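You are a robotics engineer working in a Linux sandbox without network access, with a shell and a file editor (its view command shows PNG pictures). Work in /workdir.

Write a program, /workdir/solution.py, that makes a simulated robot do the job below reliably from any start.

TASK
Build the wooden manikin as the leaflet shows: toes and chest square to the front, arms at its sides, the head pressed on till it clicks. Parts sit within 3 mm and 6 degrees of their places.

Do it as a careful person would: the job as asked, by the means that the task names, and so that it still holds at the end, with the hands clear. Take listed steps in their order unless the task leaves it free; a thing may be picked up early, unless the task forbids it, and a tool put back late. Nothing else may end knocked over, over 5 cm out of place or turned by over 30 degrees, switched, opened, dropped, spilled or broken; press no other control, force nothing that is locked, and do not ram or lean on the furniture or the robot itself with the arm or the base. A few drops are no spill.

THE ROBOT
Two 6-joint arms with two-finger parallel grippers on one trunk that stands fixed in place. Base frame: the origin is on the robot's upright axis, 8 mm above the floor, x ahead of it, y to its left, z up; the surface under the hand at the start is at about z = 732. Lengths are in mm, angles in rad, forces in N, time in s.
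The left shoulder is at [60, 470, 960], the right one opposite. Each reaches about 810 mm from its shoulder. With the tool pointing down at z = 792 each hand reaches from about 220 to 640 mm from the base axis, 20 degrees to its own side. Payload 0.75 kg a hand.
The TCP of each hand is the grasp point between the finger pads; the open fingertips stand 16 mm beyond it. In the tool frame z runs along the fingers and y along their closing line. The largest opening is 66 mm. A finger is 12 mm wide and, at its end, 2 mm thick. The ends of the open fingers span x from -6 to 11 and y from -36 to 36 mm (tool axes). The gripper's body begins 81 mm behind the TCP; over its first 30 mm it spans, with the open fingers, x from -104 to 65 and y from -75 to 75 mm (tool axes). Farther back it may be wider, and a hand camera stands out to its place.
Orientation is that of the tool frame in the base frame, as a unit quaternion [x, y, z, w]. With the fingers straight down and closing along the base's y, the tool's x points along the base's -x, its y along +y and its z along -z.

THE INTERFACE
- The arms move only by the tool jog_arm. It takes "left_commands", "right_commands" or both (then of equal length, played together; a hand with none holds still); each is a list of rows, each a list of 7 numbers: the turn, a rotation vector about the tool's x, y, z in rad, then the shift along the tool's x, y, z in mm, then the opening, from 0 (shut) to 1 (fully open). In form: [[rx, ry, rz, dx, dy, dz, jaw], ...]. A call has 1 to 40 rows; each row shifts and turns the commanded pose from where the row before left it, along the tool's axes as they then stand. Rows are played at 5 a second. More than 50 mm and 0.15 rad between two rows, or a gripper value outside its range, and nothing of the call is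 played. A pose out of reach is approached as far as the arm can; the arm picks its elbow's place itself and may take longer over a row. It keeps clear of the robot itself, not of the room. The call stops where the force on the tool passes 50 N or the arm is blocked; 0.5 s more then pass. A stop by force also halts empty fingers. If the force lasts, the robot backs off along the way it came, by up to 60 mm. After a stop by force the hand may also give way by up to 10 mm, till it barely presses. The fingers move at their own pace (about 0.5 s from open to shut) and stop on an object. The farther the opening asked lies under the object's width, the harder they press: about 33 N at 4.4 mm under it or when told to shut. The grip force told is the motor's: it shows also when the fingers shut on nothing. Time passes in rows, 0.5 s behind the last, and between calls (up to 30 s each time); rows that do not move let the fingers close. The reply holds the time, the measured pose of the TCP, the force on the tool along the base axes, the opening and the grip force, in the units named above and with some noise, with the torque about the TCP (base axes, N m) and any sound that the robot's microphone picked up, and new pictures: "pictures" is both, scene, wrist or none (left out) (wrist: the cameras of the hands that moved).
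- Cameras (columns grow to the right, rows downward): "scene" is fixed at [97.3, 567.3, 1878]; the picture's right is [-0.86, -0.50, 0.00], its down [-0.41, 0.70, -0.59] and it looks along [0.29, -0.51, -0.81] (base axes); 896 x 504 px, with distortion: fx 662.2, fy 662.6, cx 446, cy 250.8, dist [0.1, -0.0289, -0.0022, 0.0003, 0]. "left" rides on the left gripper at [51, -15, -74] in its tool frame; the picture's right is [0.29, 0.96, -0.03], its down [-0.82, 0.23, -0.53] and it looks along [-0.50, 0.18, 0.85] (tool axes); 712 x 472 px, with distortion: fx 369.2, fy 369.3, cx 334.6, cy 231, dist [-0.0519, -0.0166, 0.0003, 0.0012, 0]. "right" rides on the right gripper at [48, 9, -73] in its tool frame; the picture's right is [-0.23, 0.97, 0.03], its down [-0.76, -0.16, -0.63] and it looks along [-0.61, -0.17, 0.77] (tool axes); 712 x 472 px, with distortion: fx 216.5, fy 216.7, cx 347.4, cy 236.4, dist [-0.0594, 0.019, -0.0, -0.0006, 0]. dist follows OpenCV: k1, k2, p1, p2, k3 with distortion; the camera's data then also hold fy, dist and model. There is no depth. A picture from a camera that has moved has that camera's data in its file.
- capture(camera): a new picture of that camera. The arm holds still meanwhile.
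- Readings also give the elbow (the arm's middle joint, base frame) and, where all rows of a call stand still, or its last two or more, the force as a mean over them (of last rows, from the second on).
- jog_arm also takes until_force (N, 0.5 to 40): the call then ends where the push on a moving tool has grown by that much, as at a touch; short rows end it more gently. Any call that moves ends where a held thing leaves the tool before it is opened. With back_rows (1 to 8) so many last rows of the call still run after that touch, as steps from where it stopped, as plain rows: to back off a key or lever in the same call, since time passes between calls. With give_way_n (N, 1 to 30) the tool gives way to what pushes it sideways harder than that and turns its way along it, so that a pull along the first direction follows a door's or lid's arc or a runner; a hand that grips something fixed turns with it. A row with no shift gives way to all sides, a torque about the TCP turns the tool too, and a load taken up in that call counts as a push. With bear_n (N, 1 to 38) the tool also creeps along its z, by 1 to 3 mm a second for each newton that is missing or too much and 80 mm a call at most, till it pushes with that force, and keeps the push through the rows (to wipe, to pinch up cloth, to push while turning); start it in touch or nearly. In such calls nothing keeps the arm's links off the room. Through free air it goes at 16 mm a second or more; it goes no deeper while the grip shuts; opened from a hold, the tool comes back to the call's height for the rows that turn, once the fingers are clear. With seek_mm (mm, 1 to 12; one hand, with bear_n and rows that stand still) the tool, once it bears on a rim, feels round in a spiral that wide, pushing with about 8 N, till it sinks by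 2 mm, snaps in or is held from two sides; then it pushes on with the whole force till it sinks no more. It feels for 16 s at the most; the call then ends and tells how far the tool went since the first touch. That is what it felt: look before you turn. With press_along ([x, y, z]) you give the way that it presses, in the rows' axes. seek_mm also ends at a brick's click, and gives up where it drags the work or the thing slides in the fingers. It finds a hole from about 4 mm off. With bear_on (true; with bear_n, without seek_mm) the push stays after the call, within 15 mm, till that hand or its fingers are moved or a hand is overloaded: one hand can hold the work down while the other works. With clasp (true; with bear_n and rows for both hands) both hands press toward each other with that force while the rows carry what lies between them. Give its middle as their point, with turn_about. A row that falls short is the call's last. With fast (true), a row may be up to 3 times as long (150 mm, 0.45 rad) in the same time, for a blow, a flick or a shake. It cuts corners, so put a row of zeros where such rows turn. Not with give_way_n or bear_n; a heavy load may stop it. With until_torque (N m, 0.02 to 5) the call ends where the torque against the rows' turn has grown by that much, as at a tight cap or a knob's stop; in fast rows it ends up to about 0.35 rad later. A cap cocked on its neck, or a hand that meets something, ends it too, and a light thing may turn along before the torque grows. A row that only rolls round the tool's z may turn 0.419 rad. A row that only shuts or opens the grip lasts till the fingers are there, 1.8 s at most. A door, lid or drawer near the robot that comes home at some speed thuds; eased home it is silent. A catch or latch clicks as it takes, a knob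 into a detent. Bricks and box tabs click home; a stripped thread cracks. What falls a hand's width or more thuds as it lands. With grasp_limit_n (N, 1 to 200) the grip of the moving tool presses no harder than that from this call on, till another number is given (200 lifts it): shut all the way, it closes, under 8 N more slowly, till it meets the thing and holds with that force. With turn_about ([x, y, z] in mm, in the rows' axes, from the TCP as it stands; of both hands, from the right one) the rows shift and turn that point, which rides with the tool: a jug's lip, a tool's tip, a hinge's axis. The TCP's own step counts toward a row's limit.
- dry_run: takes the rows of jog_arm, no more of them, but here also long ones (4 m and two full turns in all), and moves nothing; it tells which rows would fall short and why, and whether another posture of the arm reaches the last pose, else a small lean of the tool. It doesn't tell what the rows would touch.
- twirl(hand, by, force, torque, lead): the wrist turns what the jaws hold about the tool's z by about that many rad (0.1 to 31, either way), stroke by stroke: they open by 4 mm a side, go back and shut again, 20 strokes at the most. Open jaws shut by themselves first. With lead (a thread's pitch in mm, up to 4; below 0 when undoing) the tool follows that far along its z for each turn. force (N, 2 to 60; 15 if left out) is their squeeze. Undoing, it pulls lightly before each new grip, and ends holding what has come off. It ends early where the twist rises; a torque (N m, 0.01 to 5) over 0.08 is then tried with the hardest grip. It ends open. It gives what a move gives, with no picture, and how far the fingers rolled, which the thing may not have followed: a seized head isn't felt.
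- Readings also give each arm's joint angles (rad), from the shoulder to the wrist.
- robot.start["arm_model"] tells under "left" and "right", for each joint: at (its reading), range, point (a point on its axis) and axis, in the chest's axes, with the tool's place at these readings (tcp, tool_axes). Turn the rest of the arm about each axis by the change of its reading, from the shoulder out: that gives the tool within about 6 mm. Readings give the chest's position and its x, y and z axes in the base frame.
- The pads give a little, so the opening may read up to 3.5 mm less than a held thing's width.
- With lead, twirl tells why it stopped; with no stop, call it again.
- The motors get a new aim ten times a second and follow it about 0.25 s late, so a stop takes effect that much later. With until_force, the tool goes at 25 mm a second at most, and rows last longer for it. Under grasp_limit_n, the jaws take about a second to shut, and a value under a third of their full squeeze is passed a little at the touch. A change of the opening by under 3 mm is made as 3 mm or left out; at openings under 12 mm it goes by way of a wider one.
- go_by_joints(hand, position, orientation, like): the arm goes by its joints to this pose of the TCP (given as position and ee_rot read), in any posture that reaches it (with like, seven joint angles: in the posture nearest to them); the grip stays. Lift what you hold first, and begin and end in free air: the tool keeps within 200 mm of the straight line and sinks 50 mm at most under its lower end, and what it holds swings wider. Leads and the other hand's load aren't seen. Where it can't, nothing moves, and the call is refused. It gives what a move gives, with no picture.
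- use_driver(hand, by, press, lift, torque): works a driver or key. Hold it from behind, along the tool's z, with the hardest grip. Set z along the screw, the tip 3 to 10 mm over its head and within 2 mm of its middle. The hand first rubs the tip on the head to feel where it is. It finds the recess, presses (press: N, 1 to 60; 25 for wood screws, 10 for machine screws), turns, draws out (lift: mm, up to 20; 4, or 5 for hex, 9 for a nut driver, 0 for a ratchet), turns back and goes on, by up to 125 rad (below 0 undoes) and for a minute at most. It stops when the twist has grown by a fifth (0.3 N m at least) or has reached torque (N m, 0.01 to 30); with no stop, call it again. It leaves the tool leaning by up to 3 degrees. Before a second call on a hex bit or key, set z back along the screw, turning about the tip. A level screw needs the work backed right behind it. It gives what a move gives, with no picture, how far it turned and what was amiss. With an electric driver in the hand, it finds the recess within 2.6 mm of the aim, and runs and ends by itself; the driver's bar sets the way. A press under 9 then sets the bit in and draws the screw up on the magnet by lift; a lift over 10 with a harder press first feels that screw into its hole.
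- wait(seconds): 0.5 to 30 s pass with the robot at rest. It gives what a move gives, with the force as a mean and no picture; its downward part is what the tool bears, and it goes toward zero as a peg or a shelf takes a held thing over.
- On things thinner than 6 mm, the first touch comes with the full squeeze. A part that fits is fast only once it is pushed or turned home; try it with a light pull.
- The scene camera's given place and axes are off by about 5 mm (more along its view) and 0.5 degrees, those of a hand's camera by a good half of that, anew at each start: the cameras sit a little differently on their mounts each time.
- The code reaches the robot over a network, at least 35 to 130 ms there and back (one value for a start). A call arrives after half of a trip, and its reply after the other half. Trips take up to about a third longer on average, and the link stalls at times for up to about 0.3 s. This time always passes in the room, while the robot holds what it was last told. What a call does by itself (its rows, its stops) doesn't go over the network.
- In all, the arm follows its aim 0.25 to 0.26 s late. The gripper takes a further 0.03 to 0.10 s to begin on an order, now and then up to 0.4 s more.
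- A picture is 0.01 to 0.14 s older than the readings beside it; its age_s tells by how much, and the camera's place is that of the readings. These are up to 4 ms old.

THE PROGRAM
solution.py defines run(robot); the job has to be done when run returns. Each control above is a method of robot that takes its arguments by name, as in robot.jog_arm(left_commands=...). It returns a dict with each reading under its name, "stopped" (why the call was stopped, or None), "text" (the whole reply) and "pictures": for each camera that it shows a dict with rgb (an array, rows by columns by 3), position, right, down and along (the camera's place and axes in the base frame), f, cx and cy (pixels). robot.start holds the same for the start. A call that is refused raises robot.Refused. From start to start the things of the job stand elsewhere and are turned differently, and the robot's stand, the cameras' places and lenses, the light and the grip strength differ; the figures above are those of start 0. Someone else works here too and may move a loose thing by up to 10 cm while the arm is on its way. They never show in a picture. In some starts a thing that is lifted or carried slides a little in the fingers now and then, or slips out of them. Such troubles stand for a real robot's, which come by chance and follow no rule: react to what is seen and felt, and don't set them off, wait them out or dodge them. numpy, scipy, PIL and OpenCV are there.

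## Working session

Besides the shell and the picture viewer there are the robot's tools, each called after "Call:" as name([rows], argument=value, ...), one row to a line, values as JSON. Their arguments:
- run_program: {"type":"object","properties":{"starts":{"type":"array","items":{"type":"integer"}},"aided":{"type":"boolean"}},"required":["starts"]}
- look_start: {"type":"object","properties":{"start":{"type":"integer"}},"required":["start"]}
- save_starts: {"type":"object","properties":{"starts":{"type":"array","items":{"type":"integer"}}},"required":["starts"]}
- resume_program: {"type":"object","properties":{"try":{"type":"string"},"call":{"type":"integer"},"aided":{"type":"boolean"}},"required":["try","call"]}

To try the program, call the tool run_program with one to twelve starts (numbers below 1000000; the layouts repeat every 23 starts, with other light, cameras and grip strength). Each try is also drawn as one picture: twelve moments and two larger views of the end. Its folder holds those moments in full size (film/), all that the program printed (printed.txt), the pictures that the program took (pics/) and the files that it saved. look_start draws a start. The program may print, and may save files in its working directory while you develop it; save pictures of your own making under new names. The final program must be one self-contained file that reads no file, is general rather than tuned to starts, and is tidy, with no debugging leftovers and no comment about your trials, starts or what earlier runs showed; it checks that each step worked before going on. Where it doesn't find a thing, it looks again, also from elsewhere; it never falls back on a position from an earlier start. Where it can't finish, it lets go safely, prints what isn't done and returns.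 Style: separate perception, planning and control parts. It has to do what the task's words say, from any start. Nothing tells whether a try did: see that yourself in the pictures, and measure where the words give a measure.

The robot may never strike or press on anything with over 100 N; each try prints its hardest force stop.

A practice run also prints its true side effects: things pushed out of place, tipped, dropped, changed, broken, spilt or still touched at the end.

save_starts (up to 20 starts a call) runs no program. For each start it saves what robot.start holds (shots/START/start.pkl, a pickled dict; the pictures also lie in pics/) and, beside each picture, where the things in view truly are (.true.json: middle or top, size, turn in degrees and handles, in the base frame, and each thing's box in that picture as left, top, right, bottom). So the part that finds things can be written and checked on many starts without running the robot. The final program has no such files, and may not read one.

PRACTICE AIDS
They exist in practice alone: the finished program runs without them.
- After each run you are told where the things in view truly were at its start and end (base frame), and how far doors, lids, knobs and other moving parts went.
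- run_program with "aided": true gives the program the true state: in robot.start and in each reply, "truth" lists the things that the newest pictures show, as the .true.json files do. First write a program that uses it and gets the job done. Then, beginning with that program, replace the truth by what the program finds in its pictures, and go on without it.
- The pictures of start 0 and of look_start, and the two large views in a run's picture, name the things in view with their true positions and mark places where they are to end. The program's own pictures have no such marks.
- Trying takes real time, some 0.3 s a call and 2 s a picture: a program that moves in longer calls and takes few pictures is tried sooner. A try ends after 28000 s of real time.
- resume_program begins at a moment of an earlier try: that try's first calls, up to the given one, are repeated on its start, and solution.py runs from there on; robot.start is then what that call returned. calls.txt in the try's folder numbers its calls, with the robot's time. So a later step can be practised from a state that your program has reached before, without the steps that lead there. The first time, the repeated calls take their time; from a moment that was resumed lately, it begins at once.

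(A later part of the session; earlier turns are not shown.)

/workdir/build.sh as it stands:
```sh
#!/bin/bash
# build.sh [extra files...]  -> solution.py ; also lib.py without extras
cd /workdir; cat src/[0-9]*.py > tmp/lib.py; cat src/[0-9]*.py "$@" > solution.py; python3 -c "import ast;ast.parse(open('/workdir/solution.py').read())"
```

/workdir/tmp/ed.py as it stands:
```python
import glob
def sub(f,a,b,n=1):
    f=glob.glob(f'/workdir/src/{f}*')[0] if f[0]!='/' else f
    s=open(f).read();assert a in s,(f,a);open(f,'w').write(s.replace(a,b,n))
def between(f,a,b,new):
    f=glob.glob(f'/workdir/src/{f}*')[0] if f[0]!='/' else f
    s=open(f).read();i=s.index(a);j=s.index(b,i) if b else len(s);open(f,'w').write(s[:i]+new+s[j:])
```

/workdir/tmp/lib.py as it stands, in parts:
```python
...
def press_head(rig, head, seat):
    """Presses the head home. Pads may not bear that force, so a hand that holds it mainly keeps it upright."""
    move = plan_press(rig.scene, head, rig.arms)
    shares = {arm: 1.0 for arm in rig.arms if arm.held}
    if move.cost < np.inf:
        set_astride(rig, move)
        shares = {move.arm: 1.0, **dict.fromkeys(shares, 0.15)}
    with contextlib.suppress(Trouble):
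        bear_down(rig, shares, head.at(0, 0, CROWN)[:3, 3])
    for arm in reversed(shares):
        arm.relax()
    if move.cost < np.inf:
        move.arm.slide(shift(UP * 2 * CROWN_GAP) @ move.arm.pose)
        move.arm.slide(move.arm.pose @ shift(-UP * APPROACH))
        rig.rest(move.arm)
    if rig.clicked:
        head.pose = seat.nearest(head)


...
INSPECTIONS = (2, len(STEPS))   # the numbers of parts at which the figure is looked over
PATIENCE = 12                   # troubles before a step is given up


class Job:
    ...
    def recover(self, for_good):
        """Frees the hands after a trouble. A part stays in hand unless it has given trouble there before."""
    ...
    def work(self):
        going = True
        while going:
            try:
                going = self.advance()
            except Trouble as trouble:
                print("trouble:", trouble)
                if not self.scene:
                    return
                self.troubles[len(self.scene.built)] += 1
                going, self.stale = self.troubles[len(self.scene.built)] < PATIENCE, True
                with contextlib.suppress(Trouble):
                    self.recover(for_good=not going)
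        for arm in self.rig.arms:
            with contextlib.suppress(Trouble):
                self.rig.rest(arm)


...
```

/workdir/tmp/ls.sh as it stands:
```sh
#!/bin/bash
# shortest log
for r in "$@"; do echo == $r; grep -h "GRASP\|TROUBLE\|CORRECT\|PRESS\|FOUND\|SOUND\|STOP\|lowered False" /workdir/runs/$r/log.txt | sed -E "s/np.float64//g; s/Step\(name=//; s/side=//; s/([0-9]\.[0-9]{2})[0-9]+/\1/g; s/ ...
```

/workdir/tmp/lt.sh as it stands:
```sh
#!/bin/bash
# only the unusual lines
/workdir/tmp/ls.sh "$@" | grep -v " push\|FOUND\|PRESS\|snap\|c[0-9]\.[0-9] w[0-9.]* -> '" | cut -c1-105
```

```bash
cd /workdir; cat src/00_head.py src/10_kinematics.py src/20_shapes.py
```

```text
"""Builds the wooden manikin with two arms.

The program calibrates both arms from their own pictures, finds the board, the plinth and the
parts by fitting their shapes to those pictures, and then threads one part after the other onto
its pin while the free hand watches from the side.

Sections: geometry, kinematics, shapes, perception, planning, control, the job.
Lengths are in mm and angles in rad; a pose is a 4 x 4 matrix in the base frame.
"""
import contextlib
import functools
import itertools
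from collections import Counter, namedtuple
from dataclasses import dataclass, replace

import cv2
import numpy as np
from scipy import ndimage
from scipy.optimize import lsq_linear
from scipy.spatial import ConvexHull, cKDTree
from scipy.spatial.transform import Rotation

SIDES = ("left", "right")
UP = np.array([0.0, 0.0, 1.0])
DEG = np.pi / 180


class Trouble(Exception):
    """A step did not work out; the message tells what was seen or felt."""


class NoWay(Trouble):
    """No free way was found, and nothing has moved."""


def first(entry):
    return entry[0]


# ======================================================================================
# Geometry
# ======================================================================================

def unit(v):
    v = np.asarray(v, float)
    return v / np.maximum(np.linalg.norm(v, axis=-1, keepdims=True), 1e-12)


def length(v):
    return np.linalg.norm(v, axis=-1)


def angle_between(a, b):
    return np.arccos(np.clip(np.sum(unit(a) * unit(b), axis=-1), -1, 1))


def wrap(angle, period=2 * np.pi):
    return (angle + period / 2) % period - period / 2


def about(axis, angle):
    """Rotation matrices about the coordinate axis 0, 1 or 2."""
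    angle = np.asarray(angle, float)
    i, j = (axis + 1) % 3, (axis + 2) % 3
    out = np.zeros(angle.shape + (3, 3))
    out[..., axis, axis] = 1
    out[..., i, i] = out[..., j, j] = np.cos(angle)
    out[..., j, i] = np.sin(angle)
    out[..., i, j] = -np.sin(angle)
    return out


def rotation(vector):
    return cv2.Rodrigues(np.array(vector, float))[0]


def rotation_vector(matrix):
    return Rotation.from_matrix(matrix).as_rotvec()


def swing(a, b):
    """The smallest rotation that takes direction a to direction b."""
    return rotation(unit(np.cross(a, b)) * angle_between(a, b))


def pose_of(turn=np.eye(3), place=(0, 0, 0)):
    turn, place = np.asarray(turn, float), np.asarray(place, float)
    out = np.zeros(np.broadcast_shapes(turn.shape[:-2], place.shape[:-1]) + (4, 4))
    out[..., :3, :3], out[..., :3, 3], out[..., 3, 3] = turn, place, 1
    return out


def shift(offset):
    return pose_of(place=offset)


def spin(angle):
    return pose_of(about(2, angle))


def pointing(azimuth, pitch, roll):
    """Tool poses that point along an azimuth and down by a pitch; at roll 0 the camera is below."""
    return pose_of(about(2, azimuth) @ about(1, np.pi / 2 + np.asarray(pitch)) @ about(2, roll))


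def combinations_of(*values):
    return [column.ravel() for column in np.meshgrid(*values, indexing="ij")]


def full_turn(count):
    return np.arange(count) * 2 * np.pi / count


def inverse(pose):
    back = np.swapaxes(pose[..., :3, :3], -1, -2)
    return pose_of(back, -(back @ pose[..., :3, 3:])[..., 0])


def apply(pose, points):
    """Points given in a pose's frame, in the outer frame; a stack of poses gives a stack."""
    if pose.ndim == 2:
        return points @ pose[:3, :3].T + pose[:3, 3]
    return points @ np.swapaxes(pose[..., :3, :3], -1, -2) + pose[..., None, :3, 3]


def nudged(pose, twist):
    """A pose turned about its own origin and shifted, both in base axes."""
    return pose_of(rotation(twist[:3]) @ pose[:3, :3], pose[:3, 3] + twist[3:])


def turned_by(pose, angle):
    return nudged(pose, np.r_[UP * angle, 0, 0, 0])


def twist_between(start, end):
    return np.r_[rotation_vector(end[:3, :3] @ start[:3, :3].T), end[:3, 3] - start[:3, 3]]


def heading(pose):
    return np.arctan2(pose[1, 0], pose[0, 0])


def straight_line(start, end, step, turn=0.05):
    """Poses from just after start to end, at most one step and one turn apart."""
    twist = twist_between(start, end)
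    count = max(1, int(np.ceil(max(length(twist[3:]) / step, length(twist[:3]) / turn))))
    return np.array([nudged(start, twist * (k + 1) / count) for k in range(count)])


# ======================================================================================
# Kinematics
# ======================================================================================

class Chain:
    """One arm: waist, shoulder, elbow and a three-joint wrist.

    Joint values are those that the motors read. The true angles differ from them by constant
    offsets, and the arm's foot stands a little off its place. The calibration finds both;
    "read" poses leave them out, as the robot itself does.
    """
    MOTORS = [0, 1, 3, 4, 5, 6]

    def __init__(self, model, chest):
        points = np.array(model["point"], float) + chest
        hand = np.sign(model["axis"][0][2])
        self.signs = np.array([hand, 1, 1, hand, 1, hand])
        self.low, self.high = np.sort(np.array(model["range"])[self.MOTORS].T * self.signs, axis=0)
        self.shoulder = points[1]
        self.upper = length(points[3] - points[1])
        self.fore = length(points[5] - points[3])
        self.tool = length(np.array(model["tcp"]) + chest - points[5])
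        self.crank = model["at"][3] - angle_between(points[3] - points[1], points[5] - points[3])
        self.offsets, self.foot = np.zeros(6), np.eye(4)

    @property
    def least(self):
        """The lower limits that keep elbow and wrist bent."""
        return np.maximum(self.low, [-9, -9, self.crank + 0.2, -9, 0.17, -9])

    def correct(self, offsets, twist):
        self.offsets = offsets.copy()
        self.foot = nudged(shift(self.shoulder), twist) @ shift(-self.shoulder)

    def from_reading(self, angles):
        return np.array(angles, float)[self.MOTORS] * self.signs

    def to_reading(self, q):
        return np.insert(q * self.signs, 2, 0.0).tolist()

    def read_frames(self, q):
        """Upper arm, forearm and tool; each link reaches along its frame's z."""
        waist = about(2, q[..., 0])
        upper, fore = waist @ about(1, q[..., 1] + self.crank), waist @ about(1, q[..., 1] + q[..., 2])
        tool = fore @ about(2, q[..., 3]) @ about(1, q[..., 4]) @ about(2, q[..., 5])
        elbow = self.shoulder + self.upper * upper[..., 2]
        tcp = elbow + self.fore * fore[..., 2] + self.tool * tool[..., 2]
        return pose_of(upper, self.shoulder), pose_of(fore, elbow), pose_of(tool, tcp)

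    def frames(self, q):
        return [self.foot @ frame for frame in self.read_frames(q + self.offsets)]

    def read_pose(self, q):
        return self.read_frames(q)[2]

    def pose(self, q):
        return self.foot @ self.read_pose(q + self.offsets)

    def load(self, q):
        """The torque of the arm's own weight at the shoulder, in N m."""
        return 6.4 * np.sin(q[..., 1] + self.crank) + 3.4 * np.sin(q[..., 1] + q[..., 2])

    def jacobian(self, q, point=(0, 0, 0)):
        """Turn of the tool and shift of a point in the tool's frame, for each joint (6 x 6)."""
        _, fore, tool = self.read_frames(q)
        wrist = apply(fore, UP * self.fore)
        axes = np.array([UP, fore[:3, 1], fore[:3, 1], fore[:3, 2], (fore @ spin(q[3]))[:3, 1], tool[:3, 2]])
        pivots = np.array([self.shoulder, self.shoulder, fore[:3, 3], wrist, wrist, wrist])
        return np.vstack([axes.T, np.cross(axes, apply(tool, np.asarray(point)) - pivots).T])

    def solve_read(self, pose):
        """Joint values for read poses, elbow up and wrist bent forward; NaN if out of reach."""
        wrist = pose[..., :3, 3] - self.tool * pose[..., :3, 2] - self.shoulder
        cosine = (length(wrist) ** 2 - self.upper ** 2 - self.fore ** 2) / (2 * self.upper * self.fore)
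        fold = np.where(np.abs(cosine) < 1, np.arccos(np.clip(cosine, -1, 1)), np.nan)
        waist = np.arctan2(wrist[..., 1], wrist[..., 0])
        shoulder = (np.arctan2(length(wrist[..., :2]), wrist[..., 2]) - self.crank
                    - np.arctan2(self.fore * np.sin(fold), self.upper + self.fore * np.cos(fold)))
        elbow = fold + self.crank
        rest = np.swapaxes(about(2, waist) @ about(1, shoulder + elbow), -1, -2) @ pose[..., :3, :3]
        return np.stack([waist, shoulder, elbow,
                         np.arctan2(rest[..., 1, 2], rest[..., 0, 2]),
                         np.arccos(np.clip(rest[..., 2, 2], -1, 1)),
                         np.arctan2(rest[..., 2, 1], -rest[..., 2, 0])], axis=-1)

    def solve(self, pose):
        return self.solve_read(inverse(self.foot) @ pose) - self.offsets

    def approach(self, q, pose):
        """The joint values within limits that come closest to a pose near the one at q."""
        low, high = self.least + 0.003, self.high - 0.003
        weight = np.repeat([30.0, 1.0], 3)
        for _ in range(2):
            rows = np.vstack([weight[:, None] * self.jacobian(q + self.offsets), 1.5 * np.eye(6)])
            q = q + lsq_linear(rows, np.r_[weight * twist_between(self.pose(q), pose), np.zeros(6)], (low - q, high - q), "bvls").x
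        return q

    def slack(self, q):
        """How far the joints are from their limits, and from bringing the wrist over the waist's axis."""
        out = self.upper * np.sin(q[..., 1] + self.crank) + self.fore * np.sin(q[..., 1] + q[..., 2])
        return np.minimum(np.minimum(q - self.least, self.high - q).min(axis=-1), (out - 120) / 200)


# ======================================================================================
# Shapes
# ======================================================================================

class Solid:
    """A convex body."""

    def __init__(self, corners):
        self.hull = hull = ConvexHull(corners)
        self.corners = hull.points[hull.vertices]
        planes = np.unique(hull.equations.round(4), axis=0)
        self.normals, self.levels = planes[:, :3], planes[:, 3]
        self.middle = (self.corners.min(axis=0) + self.corners.max(axis=0)) / 2
        self.radius = length(self.corners - self.middle).max()

    def moved(self, pose):
        return Solid(apply(pose, self.corners))

    def distance(self, points):
        """How far points are outside; near edges it tells a little less than the truth."""
        return (points @ self.normals.T + self.levels).max(axis=-1)

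    def hides(self, eye, points, margin):
        """Which points lie in or behind the body, grown by a margin, as seen from the eye."""
        rays = points - eye
        along = np.clip(rays @ (self.middle - eye) / np.sum(rays * rays, axis=-1), 0, 1)
        near = length(eye + along[:, None] * rays - self.middle) < self.radius + 2 * abs(margin)
        if near.any():
            slope = rays[near] @ self.normals.T + 1e-12
            crossing = (margin - self.normals @ eye - self.levels) / slope
            enters = np.where(slope < 0, crossing, 0).max(axis=1, initial=0)
            near[near] = enters < np.where(slope > 0, crossing, 1).min(axis=1, initial=1)
        return near

    def skin(self, spacing):
        """Points all over the surface."""
        points = [self.corners]
        for a, b, c in self.hull.points[self.hull.simplices]:
            steps = np.linspace(0, 1, 2 + int(1.5 * length([a - b, b - c, c - a]).max() / spacing))
            u, v = combinations_of(steps, steps)
            points.append((a + np.outer(u, b - a) + np.outer(v, c - a))[u + v < 1.001])
        return thinned(np.concatenate(points), spacing)

    def edges(self, spacing):
        """Rows of a point on an edge, the edge's direction and the normals of its two faces."""
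        hull = self.hull
        face, corner = np.nonzero(hull.neighbors > np.arange(len(hull.neighbors))[:, None])
        start, end = (hull.points[hull.simplices[face, (corner + k) % 3]] for k in (1, 2))
        one, other = hull.equations[face, :3], hull.equations[hull.neighbors[face, corner], :3]
        count = np.where(angle_between(one, other) > 0.01, np.ceil(length(end - start) / spacing), 0).astype(int)
        edge = np.repeat(np.arange(len(count)), count)
        share = (np.arange(len(edge)) - (np.cumsum(count) - count)[edge] + 0.5) / count[edge]
        return np.stack([start[edge] + share[:, None] * (end - start)[edge], unit(end - start)[edge],
                         one[edge], other[edge]], axis=1)


class Shape:
    """Convex solids, and marks on their upward faces as rows of a point and a direction."""

    def __init__(self, solids, marks, spacing):
        self.solids, self.marks, self.spacing = solids, marks, spacing
        self.corners = np.concatenate([solid.corners for solid in solids])

    def distance(self, points):
        return np.min([solid.distance(points) for solid in self.solids], axis=0)

    def edges(self):
        """The solids' edges, less those buried in a neighbour."""
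        rows = np.concatenate([solid.edges(self.spacing) for solid in self.solids])
        return rows[self.distance(rows[:, 0] + 0.3 * unit(rows[:, 2] + rows[:, 3])) > 0.05]

    def skin(self):
        return np.concatenate([solid.skin(1.5 * self.spacing) for solid in self.solids])

    def layer(self, inner, outer, step):
        """Points of a grid whose distance from the surface lies in the given range."""
        low, high = self.corners.min(axis=0) - outer, self.corners.max(axis=0) + outer
        grid = np.array(combinations_of(*(np.arange(a, b, step) for a, b in zip(low, high)))).T
        grid += (low + high) / 2 - grid.mean(axis=0)
        distance = self.distance(grid)
        return grid[(distance > inner) & (distance < outer)]

    def filling(self):
        return self.layer(-np.inf, 0.0, 2.0)

    def outline(self, eye):
        """Points of the outline and the marks that an eye sees, and directions across them."""
        facing = np.einsum("ni,nki->nk", self.edges[:, 0] - eye, self.edges[:, 2:])
        rim = self.edges[facing[:, 0] * facing[:, 1] < 0]
        marks = self.marks[unit(eye - self.marks[:, 0])[:, 2] > 0.35]
        points, along = np.concatenate([rim[:, :2], marks]).swapaxes(0, 1)
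        rays = unit(points - eye)
        across = np.cross(along, rays)
        keep, across = length(across) > 0.3, unit(across)
        probes = np.concatenate([rim[:, 0] + 0.5 * unit(rim[:, 2] + rim[:, 3]) + 4 * rays[:len(rim)], marks[:, 0] + 0.3 * UP])
        for solid in self.solids:
            keep &= ~solid.hides(eye, probes, 0.0)
        return points[keep], across[keep]


def thinned(points, spacing):
    return points[np.unique(np.floor(points / spacing) @ [1, 1e4, 1e8], return_index=True)[1]]


@functools.lru_cache(maxsize=256)
def coarse_skin(solid):
    return solid.skin(4.0 if solid.radius < 65 else 12.0)


def block(x, y, z):
    return Solid(np.array(list(itertools.product(x, y, z)), float))


def turned(profile, x=0.0, y=0.0, oval=1.0, sides=24):
    """The convex pieces of a lathe-turned body, from its radii at rising heights."""
    heights, radii = np.array(list(profile.items()), float).T
    rings = np.stack([x + oval * np.outer(radii, np.cos(full_turn(sides))),
                      y + np.outer(radii, np.sin(full_turn(sides))), np.outer(heights, np.ones(sides))], axis=-1)
    waists = 1 + np.flatnonzero(np.diff(np.diff(radii) / np.diff(heights)) > 1e-6)
    return [Solid(rings[low:high + 1].reshape(-1, 3)) for low, high in itertools.pairwise([0, *waists, len(rings)])]


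def loop(corners, count):
    """Marks along a closed line, so many to each of its sides."""
    corners = np.array(corners, float)
    sides = np.roll(corners, -1, axis=0) - corners
    return np.concatenate([np.stack([corners + (k + 0.5) / count * sides, unit(sides)], axis=1) for k in range(count)])


FULL_OPENING = 66.0
PAD = np.array([4.0, 0.0, 8.0])      # the point between the fingers at which things are held
FINGER_SECTIONS = [((-1.5, 9.5), (0, 2), 15.5), ((-16, 18), (1, 19), -20), ((-23, 28), (1.3, 24), -34),
                   ((-28, 29), (2, 26), -48), ((-22, 22), (2, 25), -73)]
PALM = [block((-27, 24), (-76, 76), (-100, -72)), block((-115, -30), (-25, 25), (-142, -90)),
        block((-38, 20), (-34, 34), (-140, -85)), block((-38, 38), (-38, 38), (-232, -136))]
LINK = [block((-45, 45), (-45, 45), (z, z + 120)) for z in (-50, 70, 190)]


@functools.lru_cache(maxsize=None)
def fingers(width):
    return [Solid(np.array([(x, side * (width / 2 + y), z) for xs, ys, z in FINGER_SECTIONS for x in xs for y in ys]))
            for side in (1, -1)]


def between_fingers(points):
    """Which points, given in the tool's frame, closing fingers would meet."""
    spans, _, heights = (np.array(column[::-1]) for column in zip(*FINGER_SECTIONS))
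    low, high = (np.interp(points[:, 2], heights, edge) for edge in spans.T)
    return (points[:, 0] > low) & (points[:, 0] < high) & (points[:, 2] < heights[-1])


@functools.lru_cache(maxsize=None)
def camera_housing(x, y, z):
    return block((20, x + 16), (y - 14, y + 14), (z - 24, z + 6))


def hand_back(mount):
    """The hand without its fingers, in the tool's frame."""
    return PALM + [camera_housing(*mount[:3, 3].round())]
```

```bash
cd /workdir; cat src/34_finding.py
```

```text
# ======================================================================================
# Perception: finding the things
# ======================================================================================

WORK_X, WORK_Y, WORK_Z = (180.0, 800.0), (-520.0, 360.0), (700.0, 800.0)
SEEN, SURE = 0.4, 0.55      # the least support at which a thing counts as seen, and at which no better fit is sought


def map_points(step, height=0.0, x=WORK_X, y=WORK_Y):
    return np.stack(np.meshgrid(np.arange(*x, step), np.arange(*y, step), [height], indexing="ij"), axis=-1)[:, :, 0]


def quantile(stack, share, least=3):
    """A quantile over the first axis that skips NaN; it is NaN where too few values are left."""
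    stack = np.sort(stack, axis=0)
    count = np.isfinite(stack).sum(axis=0)
    value = np.take_along_axis(stack, np.round(share * np.maximum(count - 1, 0)).astype(int)[None], axis=0)[0]
    return np.where(count >= least, value, np.nan)


def best_views(views, point, count):
    """The views that show a point largest, from directions that differ."""
    left = [view for view in views if view.shows(view.project(point), 25) and not hidden(view.eye, point[None], view.hands)[0]]
    chosen = []

    def merit(view):
        apart = min([angle_between(view.eye - point, other.eye - point) for other in chosen], default=1.0)
        return min(apart, 0.5) * view.f / length(view.eye - point)

    while left and len(chosen) < count:
        chosen.append(max(left, key=merit))
        left.remove(chosen[-1])
    return chosen


def tones(rgb):
    """Brightness, warmth and pinkness, as logarithms."""
    red, green, blue = np.moveaxis(np.log(rgb.astype(np.float32) + 8), -1, 0)
    return np.stack([(red + green + blue) / 3, red - blue, red + blue - 2 * green], axis=-1)


class Survey:
    """Views of the work area from all sides, with their colours matched to one another."""

    def __init__(self, views):
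        self.views = views
        self.clear = {view: self.clear_of_robot(view) for view in views}
        self.casts = dict.fromkeys(views, 0.0)
        stack = self.tones_at(map_points(8.0, np.mean(WORK_Z)), views)
        gaps = (stack - quantile(stack, 0.5)).reshape(len(views), -1, 3)
        self.casts = dict(zip(views, np.nan_to_num(quantile(gaps.swapaxes(0, 1), 0.5))))

    @staticmethod
    def clear_of_robot(view):
        robot = cv2.morphologyEx((view.rgb.max(axis=2) < 45).astype(np.uint8), cv2.MORPH_OPEN, np.ones((9, 9)))
        for finger in fingers(round(view.width)):
            pixels = view.project(apply(view.tool, coarse_skin(finger)))
            cv2.fillConvexPoly(robot, cv2.convexHull(pixels[length(pixels) < 1500].astype(np.int32)), 1)
        return 1 - cv2.dilate(robot, np.ones((7, 7)))

    def gather(self, view, image, points):
        """What an image made from a view holds at a grid of points; NaN where the view can't tell."""
        pixels = view.project(points.astype(np.float32))
        values = sample(image, pixels).astype(np.float32)
        values[~view.shows(pixels) | (sample(self.clear[view], pixels) == 0)] = np.nan
        return values

    def tones_at(self, points, views):
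        return np.array([tones(self.gather(view, cv2.blur(view.rgb, (3, 3)), points)) - self.casts[view] for view in views])

    def top_view(self, points):
        return quantile(self.tones_at(points, self.views), 0.5)


def find_board(survey):
    """The board is a warm rectangle on the grey table, sharpest at its true height."""
    def rectangle(height, yaws, scales):
        warmth = np.nan_to_num(survey.top_view(map_points(4.0, height))[..., 1])
        warmth = np.clip(warmth, *np.quantile(warmth, [0.3, 0.95])).astype(np.float32)
        found = []
        for yaw in yaws:
            points = apply(shift([np.mean(WORK_X), np.mean(WORK_Y), height]) @ spin(yaw),
                           map_points(4.0, 0, (-520, 520), (-400, 400)))
            upright = sample(warmth, (points[..., 1::-1] - [WORK_Y[0], WORK_X[0]]) / 4)
            for scale in scales:
                size = 2 * np.round(np.array(BOARD[1::-1]) * scale / 4 - 0.5).astype(int) + 1
                inner, whole, outer = (cv2.boxFilter(upright, -1, tuple(size + grow), normalize=False) for grow in (-4, 0, 4))
                contrast = (whole - inner) / (size.sum() - 4) - (outer - whole) / (size.sum() + 4)
                contrast = contrast[60:-60, 35:-35]
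                found.append((contrast.max(), yaw, scale, points[60:-60, 35:-35].reshape(-1, 3)[contrast.argmax()]))
        return max(found, key=lambda entry: entry[0])

    scales = np.arange(0.88, 1.13, 0.016)
    _, yaw, _, _ = rectangle(np.mean(WORK_Z), np.arange(-np.pi, 0, 2 * DEG), scales[::3])
    _, yaw, scale, top = max((rectangle(height, yaw + np.arange(-2, 3) * DEG, scales) for height in np.arange(*WORK_Z, 7.0)),
                             key=lambda entry: entry[0])
    ways = [Thing("board", scale, shift(top - UP * BOARD[2] * scale) @ spin(yaw + turn)) for turn in (0, np.pi)]
    for board in ways:
        fit({board: doubt(0.005, 0.01, 3, 4, 0.015)}, survey.views, reaches=(10.0, 2.9))
    board = max(ways, key=lambda one: one.support)
    if board.support < 0.35:
        raise Trouble("the board is not seen")
    return board


def dark_discs(survey, board):
    """The likeliest places of a disc of the plinth's size that is darker and redder than the board."""
    points = map_points(3.0, board.at(0, 0, 20)[2, 3])
    wood = np.nanmedian(survey.top_view(apply(board.at(0, 0, BOARD[2]), map_points(8.0, 0, (-200, 200), (-100, 100)))), axis=(0, 1))
    gap = np.nan_to_num(survey.top_view(points) - wood)
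    odd = (np.clip(length(gap * [1, 2, 3]) / 0.3, 0, 1) * (gap[..., 1] > -0.12)).astype(np.float32)
    radii = length(map_points(3.0, 0, (-93, 94), (-93, 94))) / (62 * board.scale)
    inside, ring = (radii > 0.7) & (radii < 1.05), (radii > 1.05) & (radii < 1.33)
    score = cv2.filter2D(odd, -1, inside / inside.sum() - ring / ring.sum())
    peaks = score == ndimage.maximum_filter(score, 7)
    return points[peaks][np.argsort(-score[peaks])[:5]]


def find_plinth(survey, board, riders=()):
    """The plinth is the dark disc whose white label marks the front.

    The riders are the parts that are built on it, with their poses in its frame.
    """
    scale, turns = board.scale, full_turn(120)
    patch = map_points(3.0, HEIGHT["plinth"], (-19.5, 20), (-46.5, -36)).reshape(-1, 3) * scale
    for place in dark_discs(survey, board):
        views = best_views(survey.views, place, 16)
        disc = Thing("disc", scale, shift(place - 12 * scale * UP))
        fit({disc: doubt(0.08, 0, 3, 4)}, views, reaches=(10.0, 5.0, 2.5))
        whiteness = np.nan_to_num(survey.top_view(apply(disc.pose @ spin(turns), patch)) @ [1, -1, 0]).mean(axis=1)
        plinth = Thing("plinth", scale, disc.pose @ spin(turns[whiteness.argmax()]))
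        fit({plinth: doubt(0.02, 0.05, 1, 1)}, views, [replace(part, pose=plinth.pose @ part.pose) for part in riders])
        if plinth.support > 0.45:
            return plinth
    raise Trouble("the plinth is not seen")


def over_board(board, points, margin=0.0):
    return np.all(np.abs(apply(inverse(board.pose), points)[..., :2]) < np.multiply(BOARD[:2], board.scale) + margin, axis=-1)


def over_plinth(plinth, points, margin=0.0):
    return length((points - plinth.middle)[..., :2]) < 62 * plinth.scale + margin


def on_ground(board, plinth, points):
    """The places on the table, the board or the plinth that lie straight under or over points."""
    height = np.select([over_plinth(plinth, points), over_board(board, points)],
                       [plinth.at(0, 0, HEIGHT["plinth"])[2, 3], board.at(0, 0, BOARD[2])[2, 3]], board.pose[2, 3])
    return np.concatenate([points[..., :2], height[..., None]], axis=-1)


def woodiness(survey, board, plinth, points):
    """For a grid of points, from 0 to 1: do nearly all views show a part's pale wood there?"""
    samples = on_ground(board, plinth, apply(board.pose, map_points(8.0, 0, (-310, 310), (-190, 190))))
    regions = [~over_board(board, samples, 10) & ~over_plinth(plinth, samples, 10),
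               over_board(board, samples, -10) & ~over_plinth(plinth, samples, 10), over_plinth(plinth, samples, -10)]
    seen = survey.tones_at(samples, survey.views).transpose(1, 2, 0, 3)
    grounds = np.array([quantile(seen[region], 0.5, 30) for region in regions]).swapaxes(0, 1)
    votes = []
    for view, (table, wood, dark) in zip(survey.views, np.where(np.isnan(grounds), quantile(grounds, 0.5, 1), grounds)):
        tone = survey.tones_at(points, [view])[0]
        behind = view.eye + (points - view.eye) * (plinth.middle[2] - 8 - view.eye[2]) / (points[..., 2:] - view.eye[2])
        warm = 1.5 * (tone[..., 1] - table[1]) / (wood[1] - table[1]) - 0.3
        unlike_board = length(np.maximum((tone - wood - [0.2, 0, 0]) / [0.15, 0.12, -0.1], 0)) - 0.2
        unlike_plinth = (tone - dark) @ [4, 0, -6] - 1
        unlike = np.select([over_plinth(plinth, behind, 8), over_board(board, behind, 8)], [unlike_plinth, unlike_board], 1)
        votes.append(np.clip(np.minimum(warm, unlike), 0, 1).astype(np.float32))
    return np.nan_to_num(quantile(np.array(votes), 0.25))


def guess_parts(survey, board, plinth, names, attitudes):
    """Poses, from the attitudes given for each name, in which parts would best fill the space that looks like wood."""
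    step = 2.5
    columns = on_ground(board, plinth, map_points(step))
    occupied = np.maximum(*(woodiness(survey, board, plinth, columns + UP * z) for z in (6, 16))) > 0.4
    occupied &= over_board(board, columns, 130)
    near = ndimage.binary_dilation(occupied, iterations=3)
    space = np.zeros((*near.shape, 34), np.float32)
    origin = np.array([WORK_X[0], WORK_Y[0], board.pose[2, 3]])
    cells = columns[near][:, None] * [1, 1, 0] + np.outer(origin[2] + step * np.arange(33), UP)
    space[near, :-1] = woodiness(survey, board, plinth, cells) * (cells[..., 2] > columns[near][:, 2:] - 1)
    guesses, chance = [], np.random.default_rng(0)
    for name in names:
        shape = kit_shape(name, board.scale)
        inside, around = shape.filling, shape.layer(3.0, 12.0, 4.0)
        weight = 8 * len(around) / len(inside)
        probes = np.concatenate([chance.choice(inside, 150), chance.choice(around, 400)])
        for rest in attitudes(name, board.scale):
            poses = spin(full_turn(1 if name in ROUND_PARTS and abs(rest[2, 2]) > 0.99 else 24)) @ rest
            overlap = np.zeros((len(poses), *near.shape))
            for row, pose in zip(overlap, poses):
                offsets = apply(pose, probes)
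                values = space.take(np.round((columns[occupied] - origin) / step).astype(int) @ space.strides // 4
                                    + np.round(offsets / step).astype(int)[:, None] @ space.strides // 4, mode="clip")
                row[occupied] = values[:150].mean(axis=0) / (1 + weight * (values * (offsets[:, 2:] > 3))[150:].mean(axis=0))
            best = overlap.max(axis=0)
            for i, j in np.argwhere((best == ndimage.maximum_filter(best, 11)) & (best > 0.35)):
                guesses.append(Thing(name, board.scale, shift(columns[i, j]) @ poses[overlap[:, i, j].argmax()], best[i, j]))
    places, fullness = np.reshape([guess.middle for guess in guesses], (-1, 3)), np.array([guess.support for guess in guesses])
    return [guess for guess in guesses if guess.support > 0.62 * fullness[length(places - guess.middle) < 30].max()]


def resting_doubt(part, board):
    """A part that reaches over the board's edge may lean; one that lies may have rolled."""
    corners = over_board(board, apply(part.pose, part.shape.corners))
    if abs(part.pose[2, 2]) > 0.98:
        return doubt(0.03, 0.2, 2.5, 1.0)
    return doubt(0.2, 0.2, 2.5, 1.2 if corners.all() or not corners.any() else 3.5)


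def count_of(name, things):
    return sum(thing.name == name for thing in things)


def overlapping(one, other):
    return length(one.middle - other.middle) < 130 and any(
        np.mean(b.shape.distance(apply(inverse(b.pose) @ a.pose, a.shape.filling)) < 0) > 0.1 for a, b in ((one, other), (other, one)))


def clear_of(things, guesses):
    return [guess for guess in guesses if not any(overlapping(guess, thing) for thing in things)]


def likeliest_spots(guesses):
    spots = []
    for guess in sorted(guesses, key=lambda one: -one.support):
        if all(length(guess.middle - spot) > 70 for spot in spots):
            spots.append(guess.middle)
    return spots[:3]


def find_parts(survey, board, plinth, names, known, seeds):
    """Finds as many as it can of the named parts from first guesses, apart from the things that are known already.

    Where an outline fits only poorly, it tries again from the best fits so far and from turned and shifted guesses.
    """
    fullness, found, chance = {}, [], np.random.default_rng(0)

    def wanted(guesses):
        sure = [part for part in found if part.support > SURE]
        return (guess for guess in guesses if count_of(guess.name, sure) < names.count(guess.name)
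                and not any(overlapping(guess, thing) for thing in sure + known))

    def try_out(seed, turn=0.0, aside=0.0):
        guess = replace(seed)
        guess.adjust(doubt(turn=turn) + doubt(aside=aside) * chance.uniform(-1, 1, 7))
        fit({guess: resting_doubt(guess, board)}, best_views(survey.views, guess.middle, 8), [board, plinth])
        fullness[guess] = fullness.get(seed, seed.support)

    for seed in seeds:
        try_out(seed)
    for rounds_left in (3, 2, 1, 0):
        ranking, found = sorted(fullness, key=lambda guess: -guess.support - 0.15 * fullness[guess]), []
        for guess in ranking:
            if (guess.support > SEEN and count_of(guess.name, found) < names.count(guess.name)
                    and not any(overlapping(guess, thing) for thing in found + known)):
                found.append(guess)
        if rounds_left and (open_seeds := list(wanted(seeds))):
            odds = np.array([seed.support for seed in open_seeds]) ** 4
            for seed in chance.choice(open_seeds, 60, p=odds / odds.sum()):
                try_out(seed, chance.uniform(-np.pi, np.pi), 6)
            for guess in itertools.islice(wanted(ranking), 10):
                try_out(guess)
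            for guess, turn in itertools.product(wanted(found), full_turn(6)):
                try_out(guess, turn + 20 * DEG * rounds_left)
    for part in found:
        fit({part: resting_doubt(part, board)}, best_views(survey.views, part.middle, 14), [board, plinth, *found, *known], (2.5,))
    return found


def find_leaflet(marks, board):
    """Points on the leaflet: the slanting plane beside the board that holds the most landmarks."""
    table = board.pose[2, 3]
    marks = marks[~over_board(board, marks, 10) & over_board(board, marks, 350) & (marks[:, 2] > table + 10)]
    if len(marks) < 20:
        return np.zeros((0, 3))
    a, b, c = np.random.default_rng(0).choice(marks, (3, 500))
    normals = unit(np.cross(b - a, c - a))
    close = np.abs(marks @ normals.T - np.sum(normals * a, axis=1)) < 5
    sheet = marks[close[:, np.argmax(close.sum(axis=0) * (length(normals[:, :2]) > 0.5))]]
    middle = sheet.mean(axis=0)
    normal = np.linalg.svd(sheet - middle, full_matrices=False)[2][2]
    across = unit(np.cross(UP, normal))
    frame = pose_of(np.array([across, np.cross(normal, across), normal]).T, middle)
    flat = apply(inverse(frame), sheet)
    (left, low, _), (right, high, _) = flat.min(axis=0), flat.max(axis=0)
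    points = apply(frame, map_points(8.0, 0, (left - 45, right + 50), (low - 60, high + 50)).reshape(-1, 3))
    return points[points[:, 2] > table]


def apart_from(things, places, gap):
    """Which places, seen from above, have a gap to all the things."""
    return cKDTree(np.concatenate([apply(one.pose, one.shape.skin) for one in things])[:, :2]).query(places[..., :2])[0] > gap


def find_clutter(survey, board, things, marks):
    """Points on top of whatever else lies beside the board.

    The first set covers all that is unlike the table, shadows too; the second only what is plain.
    """
    points = map_points(4.0, board.pose[2, 3] + 20)
    stack = survey.tones_at(points, survey.views)
    table = np.nanmedian(stack[:, over_board(board, points, 90) & ~over_board(board, points, 10)], axis=(0, 1))
    odd = np.nan_to_num(quantile(length((stack - table) / [0.2, 0.12, 0.12]), 0.5), nan=np.inf)

    def elsewhere(places):
        return ~over_board(board, places, 25) & (apply(inverse(board.pose), places)[..., 1] > -110) & apart_from(things, places, 40)

    wide, plain = (ndimage.binary_opening((odd > level) & elsewhere(points)) for level in (0.9, 4.0))
    peaks = thinned(marks[elsewhere(marks) & (np.abs(marks[:, 2] - points[0, 0, 2] - 75) < 35)], 25.0)
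    peaks = (peaks[:, None] + map_points(10.0, 0, (-20, 21), (-20, 21)).reshape(-1, 3)).reshape(-1, 3)
    return (np.concatenate([thinned(points[ndimage.binary_dilation(wide, iterations=3)], 8.0) + 48 * UP, peaks]),
            thinned(points[ndimage.binary_erosion(plain, iterations=4)], 8.0) + 38 * UP)


class Scene:
    """What is known to be where."""

    def __init__(self, board, plinth, leaflet):
        self.board, self.plinth, self.leaflet, self.loose, self.built = board, plinth, leaflet, [], {}
        self.clutter, self.cramped = np.zeros((2, 0, 3)), False
        rim = loop([(x * BOARD[0], y * BOARD[1], BOARD[2]) for x, y in ((1, 1), (-1, 1), (-1, -1), (1, -1))], 125)[:, 0]
        pins = KIT["board"][1:] + [solid for places, low, high in ((PEGS, 10, 21), (POSTS, POST_SEAT, POST_TOP))
                                   for place in places for solid in pin(low, high, *place)]
        self.fittings = np.concatenate([rim] + [solid.skin(3.0) for solid in pins]) * board.scale

    @property
    def figure(self):
        return [self.plinth, *self.built.values()]

    @property
    def things(self):
        return [self.board, *self.figure, *self.loose]

    def floor(self, points):
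        return self.board.pose[2, 3] + over_board(self.board, points, 2) * BOARD[2] * self.board.scale

    def obstacles(self, without=None):
        return np.concatenate([self.leaflet, apply(self.board.pose, self.fittings), self.clutter[int(self.cramped)]]
                              + [apply(one.pose, one.shape.skin) for one in self.figure + self.loose if one is not without])

    def build(self, step, part):
        self.built[step], self.loose = part, [one for one in self.loose if one is not part]

    def shift_figure(self, pose):
        move = pose @ inverse(self.plinth.pose)
        for thing in self.figure:
            thing.pose = move @ thing.pose
```

```bash
cd /workdir/tmp; python3 - <<'E'
from ed import *
sub('60','''PATIENCE = 12                   # troubles before a step is given up
''','''PATIENCE = 12                   # troubles before a step is given up
SETBACKS = Trouble, ValueError  # the latter comes where pictures show too little to compute with
''')
sub('60','''            except Trouble as trouble:
                print("trouble:", trouble)''','''            except SETBACKS as trouble:
                print("trouble:", trouble)''')
sub('60','''                with contextlib.suppress(Trouble):
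                    self.recover(''','''                with contextlib.suppress(*SETBACKS):
                    self.recover(''')
E
cd ..; ./build.sh src/dev.py
```

```text
(no output)
```

Call:
run_program(starts=[278,279,282,289])

```text
start 278: the program ran to its end; ended at 3385 s after 1782 calls; force stops 0; side effects: none; picture: runs/062_start278/film.png
truly, at the start (base frame, mm): manikin plinth middle [318.0, -87.0, 824.0], turned 18.0 degrees; manikin shin middle [570.0, -83.0, 778.0], turned 115.0 degrees; manikin thigh middle [497.0, 149.0, 779.0], turned -72.0 degrees; manikin shin middle [618.0, -194.0, 747.0], turned -23.0 degrees; manikin thigh middle [473.0, -320.0, 779.0], turned -108.0 degrees; hip block middle [447.0, -21.0, 804.0], turned 105.0 degrees; waist ball middle [395.0, -178.0, 757.0], turned -111.0 degrees; chest block middle [341.0, 102.0, 774.0], turned -6.0 degrees; manikin arm middle [530.0, 132.0, 818.0], turned -90.0 degrees; manikin arm middle [510.0, -273.0, 818.0], turned -90.0 degrees; manikin head middle [496.0, -167.0, 772.0], turned -63.0 degrees; manikin board middle [438.0, -84.0, 809.0], turned -90.0 degrees; folded teal t-shirt middle [603.0, 359.0, 789.0]; folded teal t-shirt middle [607.0, 354.0, 769.0]; folded teal t-shirt middle [607.0, 362.0, 749.0]
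truly, at the end (base frame, mm): manikin plinth middle [354.0, -87.0, 824.0], turned 18.0 degrees; manikin shin middle [346.0, -101.0, 796.0], turned 19.0 degrees; manikin thigh middle [342.0, -90.0, 854.0], turned -108.0 degrees; manikin shin middle [369.0, -94.0, 796.0], turned 20.0 degrees; manikin thigh middle [366.0, -83.0, 854.0], turned -106.0 degrees; hip block middle [354.0, -87.0, 939.0], turned 18.0 degrees; waist ball middle [354.0, -87.0, 925.0], turned -106.0 degrees; chest block middle [354.0, -88.0, 957.0], turned 18.0 degrees; manikin arm middle [387.0, -77.0, 917.0], turned 17.0 degrees; manikin arm middle [322.0, -98.0, 917.0], turned -160.0 degrees; manikin head middle [354.0, -87.0, 1004.0], turned -33.0 degrees; folded teal t-shirt middle [603.0, 359.0, 789.0]; teal t-shirt middle [610.0, -489.0, 775.0], its own corners (two of the hem, then the upper outer ends) [[550.0, -494.0, 744.0], [603.0, -487.0, 744.0], [647.0, -589.0, 744.0], [557.0, -413.0, 744.0]], the middle of its top edge [695.0, -496.0, 746.0], 19% lying open; folded teal t-shirt middle [607.0, 354.0, 769.0]
trouble: the right arm finds no free way
 620 INSPECTED True shin+ 2.1, shin- 1.5 
1196 SOUND heard: snap
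1782 INSPECTED True arm+ -0.7, arm- 1.2, chest 0.8, shin+ 1.9, shin- 0.9 
done: the manikin is built and its head has clicked
1782 END 5730s

start 279: the program ran to its end; ended at 1779 s after 981 calls; force stops 0; side effects: none; picture: runs/062_start279/film.png
truly, at the start (base frame, mm): manikin plinth middle [300.0, -234.0, 816.0], turned -136.0 degrees; manikin shin middle [424.0, -71.0, 770.0], turned -87.0 degrees; manikin thigh middle [358.0, -52.0, 771.0], turned 69.0 degrees; manikin shin middle [372.0, 7.0, 770.0], turned 41.0 degrees; manikin thigh middle [426.0, -372.0, 771.0], turned 164.0 degrees; hip block middle [533.0, -99.0, 796.0], turned 42.0 degrees; waist ball middle [489.0, 54.0, 750.0], turned -107.0 degrees; chest block middle [532.0, -253.0, 766.0], turned 17.0 degrees; manikin arm middle [539.0, 30.0, 810.0], turned -94.0 degrees; manikin arm middle [490.0, -367.0, 810.0], turned -94.0 degrees; manikin head middle [491.0, -314.0, 753.0], turned 122.0 degrees; manikin board middle [433.0, -176.0, 801.0], turned -94.0 degrees; folded teal t-shirt middle [644.0, 264.0, 782.0]; folded teal t-shirt middle [644.0, 258.0, 762.0]
truly, at the end (base frame, mm): manikin plinth middle [333.0, -206.0, 816.0], turned -136.0 degrees; manikin shin middle [316.0, -207.0, 789.0], turned -135.0 degrees; manikin thigh middle [324.0, -215.0, 846.0], turned -81.0 degrees; manikin shin middle [334.0, -189.0, 789.0], turned -137.0 degrees; manikin thigh middle [341.0, -198.0, 846.0], turned -163.0 degrees; hip block middle [333.0, -206.0, 930.0], turned 45.0 degrees; waist ball middle [333.0, -206.0, 915.0], turned -126.0 degrees; chest block middle [333.0, -206.0, 947.0], turned 44.0 degrees; manikin arm middle [309.0, -230.0, 908.0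], turned -136.0 degrees; manikin arm middle [357.0, -183.0, 908.0], turned 44.0 degrees; manikin head middle [333.0, -206.0, 994.0], turned -95.0 degrees; manikin board middle [433.0, -176.0, 801.0], turned -94.0 degrees; teal t-shirt middle [559.0, -606.0, 768.0], its own corners (two of the hem, then the upper outer ends) [[499.0, -604.0, 737.0], [552.0, -602.0, 737.0], [586.0, -708.0, 737.0], [515.0, -524.0, 737.0]], the middle of its top edge [643.0, -621.0, 739.0], 19% lying open
 366 INSPECTED True shin+ 0.8, shin- -0.2 
 847 SOUND heard: snap
 981 INSPECTED True arm+ -0.0, arm- -0.2, chest -0.1, shin+ 0.3, shin- -1.3 
done: the manikin is built and its head has clicked
 981 END 2610s

start 282: the program ran to its end; ended at 2376 s after 1239 calls; force stops 0; side effects: none; picture: runs/062_start282/film.png
truly, at the start (base frame, mm): manikin plinth middle [379.0, -110.0, 825.0], turned 39.0 degrees; manikin shin middle [478.0, 8.0, 776.0], turned -142.0 degrees; manikin thigh middle [599.0, 213.0, 777.0], turned 62.0 degrees; manikin shin middle [400.0, -238.0, 776.0], turned -76.0 degrees; manikin thigh middle [624.0, -290.0, 777.0], turned 132.0 degrees; hip block middle [369.0, 174.0, 804.0], turned -29.0 degrees; waist ball middle [461.0, 172.0, 754.0], turned 102.0 degrees; chest block middle [623.0, -84.0, 772.0], turned 35.0 degrees; manikin arm middle [571.0, 190.0, 818.0], turned -82.0 degrees; manikin arm middle [604.0, -232.0, 818.0], turned -82.0 degrees; manikin head middle [551.0, -103.0, 758.0], turned -75.0 degrees; manikin board middle [504.0, -46.0, 808.0], turned -83.0 degrees
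truly, at the end (base frame, mm): manikin plinth middle [416.0, -98.0, 825.0], turned 40.0 degrees; manikin shin middle [414.0, -116.0, 795.0], turned 40.0 degrees; manikin thigh middle [426.0, -90.0, 856.0], turned 71.0 degrees; manikin shin middle [434.0, -99.0, 795.0], turned 40.0 degrees; manikin thigh middle [407.0, -107.0, 856.0], turned 121.0 degrees; hip block middle [416.0, -99.0, 945.0], turned -141.0 degrees; waist ball middle [416.0, -99.0, 930.0], turned 168.0 degrees; chest block middle [416.0, -99.0, 963.0], turned 40.0 degrees; manikin arm middle [389.0, -122.0, 921.0], turned -141.0 degrees; manikin arm middle [444.0, -76.0, 921.0], turned 39.0 degrees; manikin head middle [416.0, -99.0, 1013.0], turned -45.0 degrees
 493 INSPECTED True shin+ 0.1, shin- 0.4 
1108 SOUND heard: snap
1239 INSPECTED True arm+ -1.2, arm- 0.0, chest 0.9, shin+ 0.1, shin- 0.1 
done: the manikin is built and its head has clicked
1239 END 3578s

start 289: the program ran to its end; ended at 2182 s after 1198 calls; force stops 0; side effects: none; picture: runs/062_start289/film.png
truly, at the start (base frame, mm): manikin plinth middle [313.0, -199.0, 811.0], turned 171.0 degrees; manikin shin middle [429.0, -163.0, 769.0], turned -99.0 degrees; manikin thigh middle [647.0, 117.0, 760.0], turned 7.0 degrees; manikin shin middle [402.0, 54.0, 769.0], turned -18.0 degrees; manikin thigh middle [616.0, -98.0, 760.0], turned -25.0 degrees; hip block middle [351.0, -91.0, 794.0], turned 171.0 degrees; waist ball middle [452.0, 77.0, 749.0], turned 122.0 degrees; chest block middle [328.0, 58.0, 756.0], turned -152.0 degrees; manikin arm middle [576.0, 120.0, 806.0], turned -95.0 degrees; manikin arm middle [521.0, -255.0, 806.0], turned -95.0 degrees; manikin head middle [526.0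, -198.0, 753.0], turned 39.0 degrees; manikin board middle [471.0, -73.0, 798.0], turned -95.0 degrees; manikin leaflet middle [785.0, -146.0, 865.0], turned -86.0 degrees
truly, at the end (base frame, mm): manikin plinth middle [338.0, -205.0, 813.0], turned 170.0 degrees; manikin shin middle [329.0, -192.0, 786.0], turned 170.0 degrees; manikin thigh middle [327.0, -203.0, 841.0], turned 12.0 degrees; manikin shin middle [352.0, -196.0, 786.0], turned 169.0 degrees; manikin thigh middle [349.0, -207.0, 841.0], turned -43.0 degrees; hip block middle [338.0, -205.0, 920.0], turned 170.0 degrees; waist ball middle [338.0, -204.0, 906.0], turned -123.0 degrees; chest block middle [338.0, -205.0, 936.0], turned 169.0 degrees; manikin arm middle [369.0, -211.0, 899.0], turned -11.0 degrees; manikin arm middle [307.0, -199.0, 899.0], turned 168.0 degrees; manikin head middle [338.0, -204.0, 981.0], turned -74.0 degrees; teal t-shirt middle [588.0, -505.0, 769.0], its own corners (two of the hem, then the upper outer ends) [[528.0, -502.0, 738.0], [582.0, -502.0, 738.0], [613.0, -608.0, 738.0], [546.0, -423.0, 738.0]], the middle of its top edge [672.0, -522.0, 740.0], 19% lying open
 144 STOP stopped in row 4 (right hand): the arm was blocked; the commanded pose is now the measured one
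trouble: the right arm stopped in row 4 (right hand): the arm was blocked; the commanded pose is now the measured one
trouble: the plinth is not seen where it should be
 518 INSPECTED True shin+ 0.7, shin- 0.0 
1133 SOUND heard: snap
1198 INSPECTED True arm+ -0.8, arm- -1.0, chest -0.2, shin+ -0.1, shin- -0.5 
done: the manikin is built and its head has clicked
1198 END 3106s
```

```bash
cd /workdir/tmp; cp ../solution.py ../old/sol_062.py; rm -rf ../old/src_062; cp -r ../src ../old/src_062; ./lt.sh 062_start278 062_start279 062_start282 062_start289 | cut -c1-220; grep TROUBLE ../runs/062*/log.txt | cut -c1-330
```

```text
== 062_start278
 180 G plinth right c0.1 w27.6 -> [ 3.14 -85.64 10. ]
 237 G shin right c19.7 w15.9 -> None
 295 G shin right c14.5 w16.8 -> ((99.55), (-98.71), 10.0)
 485 CORRECT shin 1 h0.2 a0.6 turn-3.3 tilt0.4 
 492 TROUBLE the right arm finds no free way fetch deliver correct reseat grasp reach go find_route
 563 CORRECT shin 1 h1.0 a0.8 turn-4.3 tilt0.1 
 932 G arm left c14.3 w15.1 -> None
1094 G head right c13.6 w26.3 -> None
1267 CORRECT arm 1 h0.1 a0.6 turn2.9 tilt3.9 
1342 CORRECT chest 0 h0.1 a1.0 turn-3.2 tilt0.3 
1424 CORRECT arm 1 h-0.0 a1.0 turn4.4 tilt3.8 
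1460 CORRECT arm -1 h-0.0 a0.3 turn3.2 tilt4.0 
1536 CORRECT chest 0 h-0.5 a0.6 turn3.3 tilt0.2 
1617 CORRECT chest 0 h-0.6 a1.4 turn3.3 tilt0.2 
1700 CORRECT chest 0 h-0.1 a1.6 turn8.6 tilt0.2 
== 062_start279
 182 G plinth right c0.0 w27.2 -> [ 36.82 -96.49 10. ]
 482 G hip right c10.3 w29.9 -> 'hip', 0)
 542 G waist right c10.6 w21.8 -> 'waist', 0)
 912 CORRECT arm -1 h-0.0 a0.6 turn5.1 tilt3.9 
== 062_start282
 182 G plinth right c1.1 w28.8 -> [ 34.75 -88.6 10. ]
 236 G shin left c11.8 w17.6 -> ((-68.35), (-29.03), 10.0)
 349 G shin right c13.5 w17.6 -> ((-58.80), (-60.11), 10.0)
 613 G hip left c13.0 w39.1 -> 'hip', 0)
 670 G hip right c11.8 w34.9 -> 'hip', 0)
 854 G arm left c13.2 w15.8 -> None
 952 G arm right c13.0 w13.0 -> None
1168 CORRECT arm 1 h0.2 a0.9 turn-3.2 tilt3.8 
== 062_start289
 144 STOP stopped in row 4 (right hand): the arm was blocked; the commanded pose is now the measured one
 144 TROUBLE the right arm stopped in row 4 (right hand): the arm was blocked; the commanded pose is now 
 200 G plinth right c0.0 w25.8 -> [ 155.54 -127.87 10. ]
 240 lowered False h8.3 a2.2 turn0.1 tilt0.4 [-8.1 -5.1 21.5]
 253 TROUBLE the plinth is not seen where it should be fetch deliver locate_on_seat require_seen
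 311 G plinth right c0.0 w25.8 -> [ 154.46 -127.6 10. ]
 352 lowered False h7.8 a1.3 turn0.2 tilt0.4 [-6. -3.7 14.5]
 575 G thigh left c17.2 w22.1 -> None
 746 G waist right c11.2 w20.6 -> 'waist', 0)
 867 G arm left c14.4 w14.1 -> None
1021 G head right c20.8 w24.5 -> ((27.15), (-72.43), 10.0)
../runs/062_start278/log.txt: 492 TROUBLE the right arm finds no free way fetch deliver correct reseat grasp reach go find_route
../runs/062_start289/log.txt: 144 TROUBLE the right arm stopped in row 4 (right hand): the arm was blocked; the commanded pose is now the measured one explore side_views tour travel follow send
../runs/062_start289/log.txt: 253 TROUBLE the plinth is not seen where it should be fetch deliver locate_on_seat require_seen
```

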